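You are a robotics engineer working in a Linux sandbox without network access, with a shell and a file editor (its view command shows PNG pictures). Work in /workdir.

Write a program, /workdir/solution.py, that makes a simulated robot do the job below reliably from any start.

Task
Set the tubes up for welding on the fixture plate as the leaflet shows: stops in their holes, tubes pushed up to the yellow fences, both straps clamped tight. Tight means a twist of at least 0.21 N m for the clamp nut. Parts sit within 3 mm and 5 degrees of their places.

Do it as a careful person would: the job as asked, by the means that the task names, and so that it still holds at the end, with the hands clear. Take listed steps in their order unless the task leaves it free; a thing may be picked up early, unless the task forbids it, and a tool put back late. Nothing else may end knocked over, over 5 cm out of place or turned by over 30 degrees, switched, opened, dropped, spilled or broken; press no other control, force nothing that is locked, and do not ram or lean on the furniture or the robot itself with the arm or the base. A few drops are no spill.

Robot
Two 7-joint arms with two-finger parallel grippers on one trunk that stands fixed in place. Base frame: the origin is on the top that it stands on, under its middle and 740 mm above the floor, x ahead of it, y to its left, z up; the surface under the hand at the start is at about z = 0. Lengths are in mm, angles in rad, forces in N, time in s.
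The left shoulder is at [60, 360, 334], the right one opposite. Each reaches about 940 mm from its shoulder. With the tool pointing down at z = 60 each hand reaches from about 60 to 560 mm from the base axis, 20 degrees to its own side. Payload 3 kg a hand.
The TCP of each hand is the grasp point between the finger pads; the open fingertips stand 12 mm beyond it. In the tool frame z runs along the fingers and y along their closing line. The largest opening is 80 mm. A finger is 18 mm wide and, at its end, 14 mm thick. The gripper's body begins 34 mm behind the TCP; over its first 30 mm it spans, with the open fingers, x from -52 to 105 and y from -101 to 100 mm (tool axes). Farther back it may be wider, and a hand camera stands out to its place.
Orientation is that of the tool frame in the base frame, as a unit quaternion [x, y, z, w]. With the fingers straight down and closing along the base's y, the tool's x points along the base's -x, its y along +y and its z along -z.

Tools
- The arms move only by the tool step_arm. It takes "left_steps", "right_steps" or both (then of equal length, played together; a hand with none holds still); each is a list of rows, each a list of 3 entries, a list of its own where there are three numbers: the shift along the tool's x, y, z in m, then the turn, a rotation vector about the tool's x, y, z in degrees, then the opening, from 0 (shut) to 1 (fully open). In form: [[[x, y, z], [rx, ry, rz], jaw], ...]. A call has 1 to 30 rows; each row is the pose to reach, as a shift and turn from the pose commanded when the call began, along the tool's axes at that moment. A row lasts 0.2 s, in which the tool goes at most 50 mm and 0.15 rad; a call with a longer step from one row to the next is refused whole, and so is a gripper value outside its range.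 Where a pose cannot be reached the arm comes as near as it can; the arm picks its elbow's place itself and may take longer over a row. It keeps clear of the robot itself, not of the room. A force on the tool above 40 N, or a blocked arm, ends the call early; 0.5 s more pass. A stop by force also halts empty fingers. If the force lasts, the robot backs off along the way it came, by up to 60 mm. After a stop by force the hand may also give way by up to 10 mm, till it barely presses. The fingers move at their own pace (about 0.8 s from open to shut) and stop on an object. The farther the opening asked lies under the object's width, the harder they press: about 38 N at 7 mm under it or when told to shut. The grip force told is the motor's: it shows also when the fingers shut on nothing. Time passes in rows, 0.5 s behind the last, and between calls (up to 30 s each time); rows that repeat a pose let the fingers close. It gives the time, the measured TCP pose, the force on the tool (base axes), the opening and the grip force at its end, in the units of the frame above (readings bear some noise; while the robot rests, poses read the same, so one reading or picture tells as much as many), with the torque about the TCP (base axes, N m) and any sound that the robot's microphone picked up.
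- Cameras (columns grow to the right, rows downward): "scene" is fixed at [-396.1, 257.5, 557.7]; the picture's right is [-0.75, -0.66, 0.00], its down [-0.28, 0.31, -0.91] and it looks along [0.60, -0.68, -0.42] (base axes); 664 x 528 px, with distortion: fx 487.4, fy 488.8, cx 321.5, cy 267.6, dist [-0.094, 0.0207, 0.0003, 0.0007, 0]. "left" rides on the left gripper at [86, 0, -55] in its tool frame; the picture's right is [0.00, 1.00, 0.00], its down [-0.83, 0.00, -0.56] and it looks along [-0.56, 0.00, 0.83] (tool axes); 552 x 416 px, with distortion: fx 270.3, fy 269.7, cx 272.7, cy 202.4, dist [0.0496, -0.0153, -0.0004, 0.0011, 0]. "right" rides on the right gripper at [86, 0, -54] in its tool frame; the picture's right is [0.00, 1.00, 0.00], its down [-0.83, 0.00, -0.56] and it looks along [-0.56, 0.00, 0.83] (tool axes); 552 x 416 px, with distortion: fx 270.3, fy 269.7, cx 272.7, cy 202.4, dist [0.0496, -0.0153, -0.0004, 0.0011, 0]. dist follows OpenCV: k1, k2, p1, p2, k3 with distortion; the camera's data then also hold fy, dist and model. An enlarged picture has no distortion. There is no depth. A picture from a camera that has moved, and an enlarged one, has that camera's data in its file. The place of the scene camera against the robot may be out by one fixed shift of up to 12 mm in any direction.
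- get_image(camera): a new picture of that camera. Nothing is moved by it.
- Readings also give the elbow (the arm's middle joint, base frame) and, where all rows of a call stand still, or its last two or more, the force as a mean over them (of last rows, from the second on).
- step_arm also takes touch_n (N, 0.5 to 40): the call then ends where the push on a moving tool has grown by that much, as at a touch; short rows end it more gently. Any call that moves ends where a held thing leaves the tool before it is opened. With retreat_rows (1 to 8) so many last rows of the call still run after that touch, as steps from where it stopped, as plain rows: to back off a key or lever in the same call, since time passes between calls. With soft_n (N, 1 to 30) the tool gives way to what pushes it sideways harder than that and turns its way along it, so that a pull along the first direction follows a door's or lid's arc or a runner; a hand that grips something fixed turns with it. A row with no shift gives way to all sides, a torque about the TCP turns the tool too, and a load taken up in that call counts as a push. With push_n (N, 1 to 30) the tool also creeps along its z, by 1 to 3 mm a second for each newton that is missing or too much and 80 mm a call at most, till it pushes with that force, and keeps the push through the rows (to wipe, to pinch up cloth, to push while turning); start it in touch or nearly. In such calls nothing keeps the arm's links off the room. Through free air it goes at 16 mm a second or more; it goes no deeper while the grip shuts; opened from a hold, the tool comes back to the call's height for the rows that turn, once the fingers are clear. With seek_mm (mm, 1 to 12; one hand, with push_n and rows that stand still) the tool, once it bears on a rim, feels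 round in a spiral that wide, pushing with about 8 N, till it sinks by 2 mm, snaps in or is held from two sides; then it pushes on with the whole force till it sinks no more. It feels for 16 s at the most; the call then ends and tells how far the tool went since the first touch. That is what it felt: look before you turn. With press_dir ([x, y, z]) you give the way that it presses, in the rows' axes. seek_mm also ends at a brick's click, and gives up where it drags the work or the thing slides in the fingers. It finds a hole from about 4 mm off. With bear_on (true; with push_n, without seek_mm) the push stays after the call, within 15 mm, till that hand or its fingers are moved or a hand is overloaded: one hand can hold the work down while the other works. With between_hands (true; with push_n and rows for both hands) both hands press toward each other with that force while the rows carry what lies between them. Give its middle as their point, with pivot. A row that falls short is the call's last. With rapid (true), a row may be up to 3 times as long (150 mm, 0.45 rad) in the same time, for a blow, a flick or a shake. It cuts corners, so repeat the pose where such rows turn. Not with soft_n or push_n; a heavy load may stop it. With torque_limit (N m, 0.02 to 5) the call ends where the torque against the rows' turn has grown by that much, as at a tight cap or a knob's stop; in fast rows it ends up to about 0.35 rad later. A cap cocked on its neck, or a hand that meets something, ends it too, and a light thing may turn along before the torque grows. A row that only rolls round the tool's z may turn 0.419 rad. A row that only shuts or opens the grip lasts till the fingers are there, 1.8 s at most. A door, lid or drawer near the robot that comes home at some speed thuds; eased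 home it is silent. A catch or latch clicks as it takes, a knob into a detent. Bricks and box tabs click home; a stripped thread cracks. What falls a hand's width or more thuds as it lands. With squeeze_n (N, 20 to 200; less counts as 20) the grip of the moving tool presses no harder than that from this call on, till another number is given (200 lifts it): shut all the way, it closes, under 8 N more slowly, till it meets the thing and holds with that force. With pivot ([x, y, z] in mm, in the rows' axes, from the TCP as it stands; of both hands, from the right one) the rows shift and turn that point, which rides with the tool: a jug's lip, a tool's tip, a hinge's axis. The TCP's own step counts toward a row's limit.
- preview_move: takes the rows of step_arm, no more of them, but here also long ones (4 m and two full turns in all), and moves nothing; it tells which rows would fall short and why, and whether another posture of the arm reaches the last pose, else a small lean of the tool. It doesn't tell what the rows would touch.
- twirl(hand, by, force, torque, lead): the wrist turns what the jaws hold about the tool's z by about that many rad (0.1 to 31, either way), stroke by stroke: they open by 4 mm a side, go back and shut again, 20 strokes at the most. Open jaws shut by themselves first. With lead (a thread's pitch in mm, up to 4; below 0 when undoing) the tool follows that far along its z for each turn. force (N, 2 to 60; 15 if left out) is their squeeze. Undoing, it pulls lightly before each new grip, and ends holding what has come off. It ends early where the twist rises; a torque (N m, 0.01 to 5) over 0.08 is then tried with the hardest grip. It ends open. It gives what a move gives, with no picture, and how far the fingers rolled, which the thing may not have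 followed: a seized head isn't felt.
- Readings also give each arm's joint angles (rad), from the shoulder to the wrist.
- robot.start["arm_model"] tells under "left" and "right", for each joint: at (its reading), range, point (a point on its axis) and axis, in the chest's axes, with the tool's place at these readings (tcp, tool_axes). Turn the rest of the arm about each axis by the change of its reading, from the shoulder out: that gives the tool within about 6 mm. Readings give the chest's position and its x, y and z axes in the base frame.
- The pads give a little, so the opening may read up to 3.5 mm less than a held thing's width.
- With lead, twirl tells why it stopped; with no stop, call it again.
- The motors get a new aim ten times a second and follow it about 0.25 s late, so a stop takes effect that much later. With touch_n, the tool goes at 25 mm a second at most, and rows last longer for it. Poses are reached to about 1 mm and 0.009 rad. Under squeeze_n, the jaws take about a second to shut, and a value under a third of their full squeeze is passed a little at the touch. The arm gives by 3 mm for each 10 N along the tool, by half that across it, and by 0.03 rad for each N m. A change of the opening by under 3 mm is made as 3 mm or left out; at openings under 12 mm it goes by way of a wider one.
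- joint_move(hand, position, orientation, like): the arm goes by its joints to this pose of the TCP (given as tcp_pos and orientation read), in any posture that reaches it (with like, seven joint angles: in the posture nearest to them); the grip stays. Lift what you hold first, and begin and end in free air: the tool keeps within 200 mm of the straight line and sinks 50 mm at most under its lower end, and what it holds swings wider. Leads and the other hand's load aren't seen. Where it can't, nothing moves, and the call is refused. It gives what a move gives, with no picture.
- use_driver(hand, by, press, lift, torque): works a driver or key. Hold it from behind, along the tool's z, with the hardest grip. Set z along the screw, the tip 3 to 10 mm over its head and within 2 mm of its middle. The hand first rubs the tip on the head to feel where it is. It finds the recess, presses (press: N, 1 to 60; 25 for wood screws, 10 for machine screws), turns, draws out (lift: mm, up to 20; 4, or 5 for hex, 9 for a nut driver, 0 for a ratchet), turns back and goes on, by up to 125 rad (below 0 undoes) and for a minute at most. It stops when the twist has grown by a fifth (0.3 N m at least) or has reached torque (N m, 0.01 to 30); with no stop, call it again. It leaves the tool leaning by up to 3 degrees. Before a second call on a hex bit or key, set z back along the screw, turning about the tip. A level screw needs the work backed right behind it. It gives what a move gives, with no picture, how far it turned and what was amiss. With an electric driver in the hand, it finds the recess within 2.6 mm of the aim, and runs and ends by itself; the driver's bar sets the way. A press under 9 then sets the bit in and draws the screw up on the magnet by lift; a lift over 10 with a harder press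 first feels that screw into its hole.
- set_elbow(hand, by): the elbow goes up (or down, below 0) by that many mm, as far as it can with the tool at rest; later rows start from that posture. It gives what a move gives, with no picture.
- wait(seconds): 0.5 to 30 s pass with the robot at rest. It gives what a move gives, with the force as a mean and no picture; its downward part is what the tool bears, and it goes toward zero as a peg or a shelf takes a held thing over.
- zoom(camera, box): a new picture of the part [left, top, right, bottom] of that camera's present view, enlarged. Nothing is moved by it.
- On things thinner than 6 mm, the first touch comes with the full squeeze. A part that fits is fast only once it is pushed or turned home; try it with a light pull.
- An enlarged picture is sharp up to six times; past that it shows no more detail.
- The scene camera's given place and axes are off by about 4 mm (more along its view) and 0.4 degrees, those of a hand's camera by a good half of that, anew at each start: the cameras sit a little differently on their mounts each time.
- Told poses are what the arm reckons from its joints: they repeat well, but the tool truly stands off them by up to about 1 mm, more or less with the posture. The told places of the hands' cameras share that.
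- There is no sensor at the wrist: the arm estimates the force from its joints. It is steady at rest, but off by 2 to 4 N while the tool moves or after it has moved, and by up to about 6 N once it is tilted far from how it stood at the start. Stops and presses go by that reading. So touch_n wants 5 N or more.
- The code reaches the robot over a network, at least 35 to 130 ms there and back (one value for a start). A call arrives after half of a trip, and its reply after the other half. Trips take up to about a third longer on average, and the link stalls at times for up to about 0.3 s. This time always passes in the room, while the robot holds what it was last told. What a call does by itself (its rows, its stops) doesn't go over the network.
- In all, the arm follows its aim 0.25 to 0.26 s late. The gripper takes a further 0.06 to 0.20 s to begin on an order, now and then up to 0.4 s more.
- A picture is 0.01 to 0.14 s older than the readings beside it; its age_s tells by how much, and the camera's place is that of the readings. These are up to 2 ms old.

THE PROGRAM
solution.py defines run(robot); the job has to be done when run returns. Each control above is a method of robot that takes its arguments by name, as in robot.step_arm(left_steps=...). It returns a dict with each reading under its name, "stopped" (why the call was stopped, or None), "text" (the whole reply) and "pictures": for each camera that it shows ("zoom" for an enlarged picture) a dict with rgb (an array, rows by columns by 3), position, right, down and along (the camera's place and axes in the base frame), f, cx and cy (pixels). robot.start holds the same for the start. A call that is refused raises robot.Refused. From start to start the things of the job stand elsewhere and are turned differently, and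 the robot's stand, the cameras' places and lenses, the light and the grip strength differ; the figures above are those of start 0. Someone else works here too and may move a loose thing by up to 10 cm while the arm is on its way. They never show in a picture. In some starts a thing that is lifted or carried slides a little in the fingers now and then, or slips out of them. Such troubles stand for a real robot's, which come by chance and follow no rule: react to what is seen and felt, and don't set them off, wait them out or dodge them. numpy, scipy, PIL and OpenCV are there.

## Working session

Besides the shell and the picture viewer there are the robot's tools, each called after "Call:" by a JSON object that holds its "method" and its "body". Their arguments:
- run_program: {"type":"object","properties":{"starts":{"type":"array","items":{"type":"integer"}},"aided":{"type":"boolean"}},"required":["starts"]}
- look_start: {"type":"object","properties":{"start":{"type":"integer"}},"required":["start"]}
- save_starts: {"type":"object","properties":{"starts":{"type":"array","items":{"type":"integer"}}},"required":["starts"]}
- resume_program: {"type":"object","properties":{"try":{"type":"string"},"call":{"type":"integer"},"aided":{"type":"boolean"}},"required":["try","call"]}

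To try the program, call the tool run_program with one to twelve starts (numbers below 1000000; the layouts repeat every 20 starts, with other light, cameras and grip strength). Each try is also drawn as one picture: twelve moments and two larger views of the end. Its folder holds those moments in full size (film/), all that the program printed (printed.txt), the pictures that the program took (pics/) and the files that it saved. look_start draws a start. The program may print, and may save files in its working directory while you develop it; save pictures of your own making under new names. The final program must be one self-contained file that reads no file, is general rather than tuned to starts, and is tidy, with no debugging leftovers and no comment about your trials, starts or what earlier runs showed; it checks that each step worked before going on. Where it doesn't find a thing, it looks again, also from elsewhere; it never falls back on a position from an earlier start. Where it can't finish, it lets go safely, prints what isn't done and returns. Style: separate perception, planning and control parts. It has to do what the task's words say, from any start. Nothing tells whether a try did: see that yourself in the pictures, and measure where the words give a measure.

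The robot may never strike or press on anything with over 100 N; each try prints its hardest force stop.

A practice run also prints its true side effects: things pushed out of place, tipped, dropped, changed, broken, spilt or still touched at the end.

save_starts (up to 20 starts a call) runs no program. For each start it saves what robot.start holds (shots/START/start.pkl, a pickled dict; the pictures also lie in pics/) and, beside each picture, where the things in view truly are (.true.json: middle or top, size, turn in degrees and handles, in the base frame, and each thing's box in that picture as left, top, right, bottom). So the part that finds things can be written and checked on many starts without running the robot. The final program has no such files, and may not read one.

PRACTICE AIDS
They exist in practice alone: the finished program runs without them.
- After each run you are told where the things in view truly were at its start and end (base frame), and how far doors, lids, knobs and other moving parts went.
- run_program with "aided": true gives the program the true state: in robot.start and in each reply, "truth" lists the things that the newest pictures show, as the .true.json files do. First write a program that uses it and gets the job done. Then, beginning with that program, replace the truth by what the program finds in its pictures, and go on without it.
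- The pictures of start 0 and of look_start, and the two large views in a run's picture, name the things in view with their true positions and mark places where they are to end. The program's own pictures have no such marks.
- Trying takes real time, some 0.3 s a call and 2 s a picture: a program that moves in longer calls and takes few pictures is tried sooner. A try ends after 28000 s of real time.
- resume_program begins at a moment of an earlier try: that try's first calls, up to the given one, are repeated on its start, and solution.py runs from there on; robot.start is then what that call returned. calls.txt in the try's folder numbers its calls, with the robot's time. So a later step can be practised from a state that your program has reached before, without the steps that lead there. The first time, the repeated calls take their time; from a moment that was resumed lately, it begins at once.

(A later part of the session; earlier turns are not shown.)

```bash
cd /workdir && grep -E "DROP|MISS|ODD|stock|PRINT|freeing" runs/057_start14/log.txt | sed -n '/DROP short/,/DROP nut/p' | cut -c1-170; grep -c MISS runs/057_*/log.txt | tr '\n' ' '
```

```text
 648 DROP short tube (367,-424,106.7 y-175 p4)
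 651 PRINT Looking again: the short tube is not in the fingers.
 683 stock v61 145s [1, 0, 2, 2, 2] plate [ 364.87 -364.7    20.13] clutter [[-31.0, -655.0, 62.0]]
 683 MISS short tube [314.0, -474.0, 48.0] -175.0 121 [19.0, 77.0] [ 235.55 -403.91   56.23] [-0.06 -0.    1.  ]
 683 ODD the stop at (320, -679) [ 320.23 -678.69   12.13] [-1.  0.  0.]
 683 ODD the short tube at (236, -404) [ 235.55 -403.91   56.23] [-0.06 -0.    1.  ]
 683 freeing the short tube at (236, -404) Transfer the short tube at (236, -404) 1s
 721 PRINT Looking again: the short tube at (236, -404) is no longer there.
 744 stock v68 75s [1, 0, 2, 2, 2] plate [ 364.87 -364.7    20.13] clutter []
 744 MISS short tube [314.0, -474.0, 48.0] -175.0 121 [19.0, 77.0] [ 241.18 -560.85   57.63] [-0. -0.  1.]
 744 ODD the stop at (320, -679) [ 319.85 -679.18   12.13] [-1.  0. -0.]
 744 ODD the short tube at (241, -561) [ 241.18 -560.85   57.63] [-0. -0.  1.]
 744 freeing the short tube at (241, -561) Transfer the short tube at (241, -561) 0s
 782 PRINT Looking again: the short tube at (241, -561) is no longer there.
 805 stock v75 111s [1, 0, 2, 2, 2] plate [ 364.87 -364.7    20.13] clutter []
 805 MISS short tube [314.0, -474.0, 48.0] -175.0 121 [19.0, 77.0] [ 237.99 -553.03   57.63] [-0. -0.  1.]
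 805 ODD the stop at (320, -679) [ 320.05 -678.59   12.13] [-1.  0. -0.]
 805 ODD the short tube at (238, -553) [ 237.99 -553.03   57.63] [-0. -0.  1.]
 805 freeing the short tube at (238, -553) Transfer the short tube at (238, -553) 1s
 842 PRINT Looking again: the short tube at (238, -553) is no longer there.
 870 stock v82 165s [1, 0, 2, 2, 2] plate [ 364.87 -364.7    20.13] clutter []
 870 MISS short tube [314.0, -474.0, 48.0] -175.0 121 [19.0, 77.0] [ 314.74 -470.51   32.63] [-0.  0.  1.]
 870 ODD the stop at (320, -678) [ 319.98 -678.38   12.13] [-1.  0. -0.]
 870 ODD the short tube at (315, -471) [ 314.74 -470.51   32.63] [-0.  0.  1.]
 870 freeing the short tube at (315, -471) Transfer the short tube at (315, -471) 0s
 908 PRINT Looking again: the short tube at (315, -471) is no longer there.
 940 stock v89 147s [1, 0, 2, 2, 2] plate [ 364.87 -364.7    20.13] clutter [[-30.0, -657.0, 62.0]]
 940 MISS short tube [314.0, -474.0, 48.0] -175.0 121 [19.0, 77.0] [ 309.97 -348.17   55.89] [-0.07  0.    1.  ]
 940 ODD the stop at (320, -678) [ 320.13 -678.22   12.13] [-1.  0.  0.]
 940 ODD the short tube at (310, -348) [ 309.97 -348.17   55.89] [-0.07  0.    1.  ]
 940 freeing the short tube at (310, -348) Transfer the short tube at (310, -348) 1s
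 977 PRINT Looking again: the short tube at (310, -348) is no longer there.
1000 stock v96 91s [1, 0, 2, 2, 2] plate [ 364.87 -364.7    20.13] clutter []
1000 MISS short tube [314.0, -474.0, 48.0] -175.0 121 [19.0, 77.0] [ 310.81 -347.62   55.89] [-0.07  0.    1.  ]
1000 ODD the stop at (320, -679) [ 319.94 -678.6    12.13] [-1.  0. -0.]
1000 ODD the short tube at (311, -348) [ 310.81 -347.62   55.89] [-0.07  0.    1.  ]
1000 freeing the short tube at (311, -348) Transfer the short tube at (311, -348) 1s
1038 PRINT Looking again: the short tube at (311, -348) is no longer there.
1060 stock v103 51s [1, 0, 1, 2, 2] plate [ 364.87 -364.7    20.13] clutter []
1060 MISS short tube [314.0, -474.0, 48.0] -175.0 121 [19.0, 77.0] [ 315.46 -341.98   32.63] [-0.  0.  1.]
1060 ODD the stop at (320, -679) [ 320.27 -678.57   12.13] [-1.  0. -0.]
1112 stock v109 78s [1, 0, 2, 2, 2] plate [ 364.87 -364.7    20.13] clutter []
1112 MISS short tube [314.0, -474.0, 48.0] -175.0 121 [19.0, 77.0] [ 314.47 -470.72   32.63] [-0.  0.  1.]
1112 ODD the stop at (320, -678) [ 319.58 -678.45   12.13] [-1.  0. -0.]
1112 ODD the short tube at (314, -471) [ 314.47 -470.72   32.63] [-0.  0.  1.]
1112 freeing the short tube at (314, -471) Transfer the short tube at (314, -471) 1s
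1172 freeing the stop at (320, -678) Transfer the stop at (320, -678) 7s
1340 freeing the short tube at (491, -836) Stroke the short tube at (491, -836) 2s
1900 DROP nut (493,-571,117.8 y-3 p-5)
runs/057_start12/log.txt:0 runs/057_start13/log.txt:2 runs/057_start14/log.txt:8 runs/057_start15/log.txt:2 runs/057_start16/log.txt:0 runs/057_start17/log.txt:0 runs/057_start19/log.txt:2 runs/057_start21/log.txt:0 runs/057_start24/log.txt:1 runs/057_start26/log.txt:0 runs/057_start28/log.txt:17 runs/057_start3/log.txt:1 
```

```bash
cd /workdir && ls && wc -l src/*.py
```

```text
__pycache__
build.sh
core.py
data
data2
exp
kin1.py
lib0.py
log.txt
mont.py
pics
runs
shots
solution.py
src
start0
tools
v
    14 src/00_head.py
   136 src/10_geometry.py
   261 src/20_things.py
   168 src/25_arm_model.py
   375 src/30_views.py
   502 src/35_survey.py
   223 src/45_paths.py
   633 src/50_handling.py
   105 src/60_control.py
   246 src/62_hand.py
   183 src/70_lookout.py
   453 src/80_job.py
  3299 total
```

```bash
cd /workdir && cat src/35_survey.py
```

```text
# ======================================================================================
# Perception: the plate, the bench and the parts on it
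# ======================================================================================

HOLE_RADIUS = 8.0
BLOCK_HOLES = np.array([(x, y, 0.0) for x in (-25, 25) for y in (-50, 0, 50)])
CELL = 2.0
MAP_X, MAP_Y = np.arange(-100, 900, CELL), np.arange(-1200, 400, CELL)
TALLEST = 280.0          # that a thing on the bench is taken to be
WORK_WIDTH = 500.0       # of the job's share of the bench, left of the plate
WALL_GAP = 4.0           # behind the bench's edge
REAR = -220.0            # the room behind this x is not looked at, and not entered
ON_A_LEVEL = (20, 20, 1e-3, 1e-4, 1e-4, 0.3)
LEVELS = (0, 20, 45, 40, 57, 25, 12)     # bench, plate, and the tops of what is on them
COCKED_STOP = Pose((6, 0, 5.5), rot_y(0.36))     # stuck half way out of its hole


def dark_spots(view):
    """Where the picture has holes, at the level of the plate."""
    grey = view.rgb.mean(2)
    dark = (grey < 0.6 * cv2.medianBlur(grey.astype(np.uint8), 31)) & (view.open > 0)
    _, _, stats, centres = cv2.connectedComponentsWithStats(dark.astype(np.uint8))
    places = on_level(view.camera, view.rays(centres), PLATE_HEIGHT)
    width, height, area = (stats[:, 2:] * view.pixel_size(places)[:, None] ** np.array([1, 1, 2])).T
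    return places[(area > 80) & (area < 480) & (np.maximum(width, height) < 30)]


def match_holes(spots, pattern, least):
    """The pose at which most holes of a pattern lie on spots, or None."""
    best, most = None, least - 1
    apart = np.linalg.norm(spots[:, None] - spots[None], axis=-1)
    for i, j in zip(*np.nonzero(np.abs(apart - HOLE_PITCH) < 4)):
        turn = rot_z(np.arctan2(*(spots[j] - spots[i])[1::-1]))
        turned = pattern @ turn.T
        holes = spots[i] - turned[:, None] + turned[None]
        gaps = np.linalg.norm(holes[:, :, None] - spots, axis=-1)
        counts = (gaps.min(2) < 8).sum(1)
        if counts.max() > most:
            most, gaps = counts.max(), gaps[counts.argmax()]
            near = gaps.min(1) < 8
            best = rigid_fit(pattern[near], spots[gaps.argmin(1)[near]])
    return best


def rigid_fit(model, measured):
    """The level pose that brings model points closest to measured ones."""
    a, b = model - model.mean(0), measured - measured.mean(0)
    turn = rot_z(np.arctan2(np.cross(a, b)[:, 2].sum(), (a * b)[:, :2].sum()))
    return Pose(measured.mean(0) - turn @ model.mean(0), turn)


def find_plate(views):
    for view in views:
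        plate = match_holes(dark_spots(view), HOLES, 19)
        if plate is not None:
            return plate
    return None


def find_block(views, plate):
    for view in views:
        spots = dark_spots(view)
        middle = match_holes(spots[fixture_solids(plate)[0].distance(spots) > 15], BLOCK_HOLES, 6)
        if middle is not None:
            return block_solid(Pose(middle.p * (1, 1, 0), middle.R))
    return None


def measure_holes(view, plate, solids, reach, least=22):
    """The holes that show at least so many of 24 points of their rim.

    Returns their places on the plate and in the room.
    """
    known, measured = [], []
    for hole in HOLES:
        frame = plate @ Pose(hole)
        visible = view.sees(frame(circle(24) * (HOLE_RADIUS + 2) + UP), solids)
        if visible.sum() < least:
            continue
        for search in (reach, reach / 2, 1.0):
            edges = bore_edges(frame, view.eye, HOLE_RADIUS, 24)
            gaps, found = find_edges(view, edges, None, search)
            found &= visible
            rows = np.c_[edges.across[:, :2], (edges.across * unit(edges.points - frame.p)).sum(1)]
            answer = np.linalg.lstsq(rows[found], gaps[found], rcond=None)[0]
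            frame = frame.shifted((*answer[:2], 0))
        scatter = (rows @ answer - gaps)[found] / view.pixel_size(frame.p)
        if found.sum() >= least and abs(answer[2]) < 1.0 and scatter.std() < 0.45:
            known.append(hole)
            measured.append(frame.p)
    return np.reshape(known, (-1, 3)), np.reshape(measured, (-1, 3))


def calibrate(views, plate):
    """Fits the calibration and the plate's pose to the holes seen from several sides."""
    spread = np.repeat([2.5, 0.005, 0.002, 50, 0.3, 0.1], [3, 3, 7, 2, 1, 1])

    def unpacked(x):
        mount, offsets, shift, turn = np.split(x * spread, [6, 13, 16])
        return Calibration(mount, offsets), plate.shifted(shift) @ Pose(R=rot_z(turn[0]))

    def errors(x):
        calibration, placed = unpacked(x)
        out = [x]
        for view, known, rays in sights:
            gaps = on_level(calibration.camera(view), rays, placed.p[2]) - placed(known)
            gaps = gaps[:, :2] / (0.15 + view.eye[2] / 1500)
            out += [3 * gaps.mean(0), (gaps - gaps.mean(0)).ravel()]
        return np.concatenate(out)

    placed = plate
    for reach in (5.0, 5.0, 3.0):
        sights = []
        for view in views:
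            known, measured = measure_holes(view, placed, fixture_solids(placed), reach)
            if len(known) >= 4:
                sights.append((view, known, view.rays(view.project(measured))))
        if len(sights) < 3:
            raise Trouble("the plate's holes are not seen clearly")
        calibration, placed = unpacked(least_squares(errors, np.zeros(len(spread))).x)
        for view in views:
            view.camera = calibration.camera(view)
    return calibration, placed


def map_points(z):
    return np.stack(np.broadcast_arrays(MAP_X[:, None], MAP_Y[None], float(z)), -1)


def disc(diameter):
    return cv2.getStructuringElement(cv2.MORPH_ELLIPSE, (int(diameter) | 1,) * 2)


def bare_wood(view):
    """Where the picture shows wood, without the specks that the leaflet's prints give."""
    return cv2.morphologyEx(view.colours["wood"], cv2.MORPH_OPEN, disc(7)) * view.open


def wood_map(views):
    """Where any view shows the bench top, and where any view reaches."""
    points = map_points(0)
    return np.max([view.sample(points, bare_wood(view), view.open) for view in views], 0) > 0.5


def off_the_plate(view, plate):
    """Where the picture has steel that is brighter than the plate."""
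    grey = view.rgb.mean(2)
    level, free = view.sample(plate(HOLES + (0, 25, 0))[None], grey, view.open)
    level = np.percentile(level[free > 0.99], 40) if (free > 0.99).any() else 255.0
    return view.colours["steel"] * ramp(grey / (level + 1), 1.2, 1.5)


def colour_map(views, masks, layers, z):
    """How far the views agree that the level z has a colour; one half where none tells."""
    points, total, weight = map_points(z), 0.5e-4, 1e-4
    for view, mask, layer in zip(views, masks, layers):
        value, free = view.sample(points, layer, mask)
        share = free * (0.1 + unit(view.eye - points)[..., 2] ** 4)
        total, weight = total + share * value, weight + share
    return (total / weight).astype(np.float32)


def footprint(solids, z, margin):
    """The map of where the solids come within the margin at the level z."""
    points, covered = map_points(z), np.zeros((len(MAP_X), len(MAP_Y)), bool)
    for solid in solids:
        low, high = solid.bounds()
        near = np.ix_((MAP_X > low[0] - margin) & (MAP_X < high[0] + margin),
                      (MAP_Y > low[1] - margin) & (MAP_Y < high[1] + margin))
        covered[near] |= solid.distance(points[near]) < margin
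    return covered


def blobs(mask, thinnest):
    """The patches of a map that are at least that thick, each as its points."""
    count, labels = cv2.connectedComponents(
        cv2.morphologyEx(mask.astype(np.uint8), cv2.MORPH_OPEN, disc(thinnest / CELL)))
    points = map_points(0)
    return [points[labels == k] for k in range(1, count)]


def find_bench(views):
    """The limits in x and y of the bench top that has been seen."""
    top = np.vstack([b for b in blobs(wood_map(views)[0], 14) if len(b) > 2500])
    limits = np.array([np.sort(top[:, k])[[60, -60]] for k in (0, 1)])
    for axis, side, outward in ((0, 1, 1), (1, 0, -1)):
        line = np.zeros((200, 3))
        line[:, axis], line[:, 1 - axis] = limits[axis, side], np.linspace(*limits[1 - axis], 200)
        limits[axis, side] += outward * wood_edge(views, line, outward * np.eye(3)[axis])
    return limits


def wood_edge(views, line, outward):
    """How far outward of a line the wood ends; nothing where no view shows its end."""
    steps, ends = np.arange(-12, 12, 0.5) + 0.25, []
    for view in views:
        wood, free = view.sample(line[:, None] + steps[:, None] * outward,
                                 view.colours["wood"], view.open)
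        clean = (free.min(1) > 0.99) & (wood[:, :8].min(1) > 0.9) & (wood[:, -8:].max(1) < 0.1)
        clean &= unit(view.eye - line)[:, 2] > 0.8
        ends += list(wood[clean].sum(1) / 2 - 12)
    return np.median(ends) if len(ends) > 10 else -WALL_GAP


def wall_solids(bench):
    back, right = bench[0][1] + WALL_GAP, bench[1][0] - WALL_GAP
    return [block((-2000, 2000), (right - 500, right), (0, 2000)),
            block((back, back + 500), (-2000, 2000), (0, 2000)),
            block((REAR - 500, REAR), (-2000, 2000), (0, 2000))]


def on_bench(bench, margin):
    (near, back), (right, left) = bench
    return np.outer((MAP_X > near + margin) & (MAP_X < back - margin),
                    (MAP_Y > right + margin) & (MAP_Y < left - margin))


def find_leaflets(views, bench, known):
    """Leaflets hide wide patches of the bench, with a straight front edge of bright paper."""
    wood, reached = wood_map(views)
    hidden = reached & ~wood & on_bench(bench, 6) & ~footprint(known, 5, 8)
    solids = []
    for patch in blobs(hidden, 70):
        ys = np.unique(patch[:, 1])
        front = np.array([patch[patch[:, 1] == y, 0].min() for y in ys]) - CELL / 2
        straight = np.abs(front - np.median(front)) < 25
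        for tolerance in (8, 3, 3):
            if straight.sum() >= 25:
                line = np.polyfit(ys[straight], front[straight], 1)
                straight = np.abs(np.polyval(line, ys) - front) < tolerance
        if straight.sum() >= 25:
            foot = Pose((line[1], 0, 0), rot_z(-np.arctan(line[0])))
            local = foot.inverse()(patch)
            across = local[local[:, 0] < 50, 1]
            foot, width = foot @ Pose((0, (across.min() + across.max()) / 2, 0)), np.ptp(across) + 4
            if looks_like_paper(views, foot, width):
                solids += leaflet_solids(foot, width)
    return solids


def looks_like_paper(views, foot, width):
    sheet = foot @ Pose(R=rot_y(LEAFLET_LEAN))
    points = sheet(box_surface((0, 0), (-width / 2, width / 2), (5, 100), 8))[None]
    bright = []
    for view in views:
        rgb, neutral, free = view.sample(points, view.rgb, view.colours["steel"], view.open)
        level = np.median(view.rgb[view.colours["wood"] > 0.9])
        bright += list(((rgb.mean(-1) > level) & (neutral > 0.5))[free > 0.99])
    return len(bright) > 0 and np.mean(bright) > 0.3


def find_clutter(views, bench, known):
    """Boxes round whatever else stands on the bench, as high as its outlines allow."""
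    solids, woods = [], [bare_wood(view) for view in views]

    def filled(points):
        strange, wood = np.moveaxis([view.sample(points, layer, wood) for view, layer, wood
                                     in zip(views, unexplained, woods)], 1, 0) > 0.5
        return (strange.sum(0) >= 2) & ~wood.any(0)

    for z in (10, 40, 115):
        unexplained = [(1 - v.colours["wood"]) * v.clear_of(known + solids) for v in views]
        free = on_bench(bench, 6) & ~footprint(known, 3, 10)
        for patch in blobs(filled(map_points(z)) & free, 16):
            centre, size, degrees = cv2.minAreaRect(patch[:, :2].astype(np.float32))
            top = z + 4
            while top < TALLEST and filled(patch[None, ::3][:, :30000] + top * UP).mean() > 0.8:
                top += 4
            solids.append(Solid(Pose((*centre, top / 2), rot_z(np.radians(degrees))),
                                (size[0] / 2 + 5, size[1] / 2 + 5, top / 2)))
    return solids


def rounded(values, radius):
    kernel = disc(2 * radius / CELL).astype(np.float32)
    return cv2.filter2D(values, -1, kernel / kernel.sum())


def likeness(values, kind):
    """For each cell, how well a part of the kind would explain the map there, and its yaw."""
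    length, width = kind.size[:2]
    if kind.is_round:
        inside, around = rounded(values, width / 2 - 2), rounded(values, width / 2 + 10)
        return 1.2 * inside - 0.5 * around, np.zeros(values.shape)
    best, yaws = np.zeros(values.shape, np.float32), np.zeros(values.shape)
    reach = int(length / 2 + 16) // int(CELL)
    grid = CELL * np.stack(np.mgrid[-reach:reach + 1, -reach:reach + 1], -1)
    for yaw in np.arange(0, np.pi, 12 / length):
        along, across = np.moveaxis(np.abs(grid @ rot_z(yaw)[:2, :2]) - kind.half[:2], -1, 0)
        zones = [(along < -2) & (across < -2), (along < 0) & (abs(across - 6) < 3),
                 (across < -2) & (abs(along - 7) < 4)]
        kernel = sum(weight * zone / zone.sum() for weight, zone in zip((1, -0.5, -0.5), zones))
        score = cv2.filter2D(values, -1, kernel.astype(np.float32))
        yaws[score > best], best = yaw, np.maximum(score, best)
    return best, yaws


def guesses(values, kind, floor, least):
    """The parts that a map suggests, each with its score."""
    score, yaws = likeness(values, kind)
    z = floor + resting_height(kind)
    return [(score[i, j], Part(kind, Pose((MAP_X[i], MAP_Y[j], z), rot_z(yaws[i, j]))))
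            for i, j in np.argwhere((score > least) & (score >= cv2.dilate(score, disc(9))))]


def overlap(a, b):
    """Whether two parts would take up the same room."""
    return any(solid.distance(part.core).min() < 0.5 * part.kind.half.min()
               for part, other in ((a, b), (b, a)) for solid in other.solids)


def best_views(part, views, solids):
    """The three views that show most of a part, from high above, yet from different sides."""
    points = part.balls[::7, :3] + (part.kind.half[2] + 15) * UP
    ways = unit(np.array([view.eye - part.pose.p for view in views]))
    merits = ways[:, 2] + [2 * view.sees(points, solids).mean() for view in views]
    chosen = []
    for _ in views[:3]:
        best = merits.argmax()
        chosen.append(views[best])
        merits -= 0.3 * ramp(ways @ ways[best], 0.87, 0.97)
        merits[best] = -np.inf
    return chosen


def fit_aslant(part, views, solids, rises):
    """Fits a part that may sit higher than it should, with one end raised by each of the rises."""
    kind = part.kind
    freedom = (20, 20, 4, 1e-4, 1e-4 if kind.is_round else 0.08, 0.3)
    poses = [part.pose @ Pose((0, 0, abs(rise) / 2), rot_y(np.arcsin(rise / kind.size[0])))
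             for rise in rises]
    return [fit_best(Part(kind, pose, part.seat), views, solids, freedom, 6.0, part.pose.R)
            for pose in poses]


def is_propped(part, solids):
    """Whether the higher half of a part rests on one of the solids."""
    higher = unit(part.pose.R[:, 0] * part.pose.R[2, 0] + 1e-9)
    points = part.balls[(part.balls[:, :3] - part.pose.p) @ higher > -5, :3]
    return abs(min(solid.distance(points).min() for solid in solids)) < 6


def other_rests(part):
    """The ways in which a part may lie on a level after it has been dropped."""
    if part.kind is STOP:
        axes = [np.eye(3), rot_y(np.pi)] + [lying_axes(k * np.pi / 4) for k in range(8)]
    elif part.kind is NUT:
        axes = [np.eye(3)] + [lying_axes(k * np.pi / 6) for k in range(6)]
    else:
        rolls = (0, np.pi / 2) if part.kind is STRAP else ()
        axes = [rot_z(part.pose.yaw) @ turn_about(0, roll) for roll in rolls]
    return map(part.turned, axes)


def strayed(bar):
    """Where a long tube on the plate or a strap on its stud may have got to, the nearest first."""
    shifts, swings = (([0], range(-135, 135, 9)) if bar.kind is STRAP
                      else ((0, 9, -9, 18, -18, 28, -28), (0, 11, -11, 22, -22)))
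    ways = sorted(itertools.product(shifts, swings), key=lambda way: np.abs(way).sum())
    return [replace(bar, pose=bar.pose @ Pose((0, across, 0), rot_z(swing / bar.kind.half[0])))
            for across, swing in ways[1:]]


def settle(part, views, solids, reach=6.0):
    """Fits a part as it is taken to lie; one that fits poorly is tried in other ways."""
    near = best_views(part, views, solids)
    fits = [fit_best(part, near, solids, ON_A_LEVEL, reach)]
    for other in strayed(part) if part.seat and part.kind in (LONG_TUBE, STRAP) else ():
        if fits[-1].match > 0.78:
            break
        fit = fit_best(other, near, solids, ON_A_LEVEL, reach)
        fits += [fit] if fit.seen > 0.4 else []
    if part.seat is None and fits[0].match < 0.85:
        fits += [fit_best(other, near, solids, ON_A_LEVEL, 8.0)
                 for other in other_rests(fits[0].part)]
        if len(near) > 1 and not part.kind.is_round and part.is_upright:
            level = part.turned(rot_z(part.pose.yaw))
            fits += [replace(fit, match=fit.match - (0.1 if is_propped(fit.part, solids) else 0.25))
                     for fit in fit_aslant(level, near, solids, (12, -12, 25, -25, 45, -45))]
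    return max(fits, key=lambda fit: fit.match + 0.08 * fit.part.is_upright)


def unseated(part, views, scene):
    """The fit of a part that close views show to be raised out of its seat, or None."""
    solids = scene.solids(part)
    level, = fit_aslant(part, views, solids, [0])
    if part.kind is STOP:
        lead, raised = 0.22, [fit_part(replace(part, pose=part.pose @ turn @ COCKED_STOP), views,
                                       solids, (5, 5, 4, 0.1, 0.1, 1e-4), 6.0)
                              for turn in STOP.turns[::4]]
    else:
        lead, raised = 0.1, fit_aslant(part, views, solids, (12, -12, 25, -25))
    fit = max([level] + raised, key=lambda fit: fit.match + lead * (fit is level))
    rise = (scene.plate @ part.seat).inverse()(fit.part.ends)[:, 2].max()
    aside = np.hypot(*scene.off_seat(fit.part, part.seat)[:2])
    is_out = rise > 7 or (part.kind is STOP and max(rise, aside) > 2.5)
    return fit if is_out and fit.match > 0.65 and fit.seen > 0.5 else None


def suggested_parts(views, scene, solids, kind, levels, least):
    """Parts that the colours suggest where something would bear them, the likeliest first."""
    hints = []
    for level in levels:
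        floor = scene.floor + level
        masks = [view.clear_of(scene.furniture + ROBOT_BASES, floor) for view in views]
        layers = [off_the_plate(view, scene.plate) if level and kind.colour == "steel"
                  else view.colours[kind.colour] for view in views]
        top = floor + (20 if kind is STOP else kind.size[2] - 1)
        values = colour_map(views, masks, layers, top)
        values *= on_bench(scene.bench, -2) & (MAP_Y < scene.plate.p[1] + WORK_WIDTH)
        values *= ~footprint(solids, floor + 8, 1)
        for score, part in guesses(values, kind, floor, least):
            below = part.core * (1, 1, 0) + (floor + 4) * UP
            if not level or clearance(as_balls(below)[None], solids)[0] < 8.5:
                hints.append((score, part))
    return [part for _, part in sorted(hints, key=lambda hint: -hint[0])[:40]]


def is_credible(fit, scene, is_known):
    """Less evidence will do for a part where it was before; more is asked on top of things."""
    kind, is_perched = fit.part.kind, fit.part.bottom > scene.plate.p[2] + 3
    return (fit.match > (0.45 if is_known and kind.is_round else 0.65)
            and fit.seen > (0.15 if is_known else 0.8 if is_perched else 0.4)
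            and not (kind is STOP and scene.is_sunk(fit.part)))


def is_double(part, others, views):
    """Whether a part may be just an image of another, which lies on its steep lines of sight."""
    ways = unit(np.array([part.pose.p - view.eye for view in views]))
    ways = ways[np.argsort(ways[:, 2])[:3]]
    solids = [solid for other in others for solid in other.solids]
    return np.isfinite(free_run(part.pose.p - 100 * ways, ways, solids)).all()


def compatible(fits, seated, views):
    """The parts of the best and lowest fits that do not contradict each other."""
    parts = list(seated)
    for fit in sorted(fits, key=lambda fit: fit.part.bottom / 250 - fit.match - fit.seen / 4):
        alike = [part for part in parts if part.kind is fit.part.kind]
        if (len(alike) < fit.part.kind.count and not is_double(fit.part, alike, views)
                and not any(overlap(fit.part, part) for part in parts)):
            parts.append(fit.part)
    return parts


def find_parts(views, scene):
    """The seated parts, and the loose ones that the views show where they were or elsewhere.

    Where some are missing or doubtful, fainter hints are followed too, also on top of things.
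    """
    fits, fixed = [], scene.furniture + ROBOT_BASES
    seated = sure = [part for part in scene.parts if part.seat is not None]

    def solids():
        return fixed + [solid for part in sure for solid in part.solids]

    def lacks(kind):
        return sum(part.kind is kind for part in sure) < kind.count

    hinted = (part for levels, least in ((LEVELS[:2], 0.6), (LEVELS, 0.38))
              for kind in filter(lacks, KINDS)
              for part in suggested_parts(views, scene, solids(), kind, levels, least))
    for part in itertools.chain(scene.loose(), hinted):
        if lacks(part.kind) and not any(overlap(part, p) for p in sure if p.kind is part.kind):
            fit = settle(part, views, solids())
            if is_credible(fit, scene, part in scene.parts):
                fits.append(fit)
                sure = compatible([fit for fit in fits if fit.is_sure], seated, views)
    return compatible(fits, seated, views)


def plate_shift(view, scene):
    """By how much the plate's holes lie off their known places, as this posture has it."""
    known, measured = measure_holes(view, scene.plate, scene.solids(), 2.5, 15)
    return np.median(measured - scene.plate(known), 0) if len(known) else np.zeros(3)


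def fit_held(part, views):
    """Fits a part between the jaws, where it may have sunk, and a bar may have sagged.

    One picture tells its distance poorly, so unless it has clearly slid, the part is taken
    to sit as it was gripped.
    """
    closing = views[0].tool.R[:, 1]
    across = unit(np.cross(closing, UP))
    axes = np.c_[across, closing, np.cross(across, closing)]
    firm = fit_best(part, views, [], (0.6, 0.5, 1.2, 0.008, 0.01, 0.008), 6.0, axes)
    freedom = (0.6, 0.5, 4, 0.008, 0.01 if part.kind.is_round else 0.1, 0.008)
    sunk = [Part(part.kind, part.pose.shifted(-drop * UP)) for drop in (0, 8)]
    slid = max((fit_part(other, views, [], freedom, 6.0, axes) for other in sunk),
               key=lambda fit: fit.match)
    return slid if slid.match > firm.match + 0.3 else firm


def find_bare_bench(views, scene):
    """Points on a grid round which the bench top, or a loose part that lay on it, was seen."""
    lain_on = footprint([s for part in scene.loose() for s in part.solids], 8, 10)
    top = (wood_map(views)[0] | lain_on) & (MAP_Y < scene.plate.p[1] + WORK_WIDTH - 150)
    top = cv2.erode(top.astype(np.uint8), disc(60 / CELL)) > 0
    return map_points(0)[::12, ::12][top[::12, ::12]]
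```

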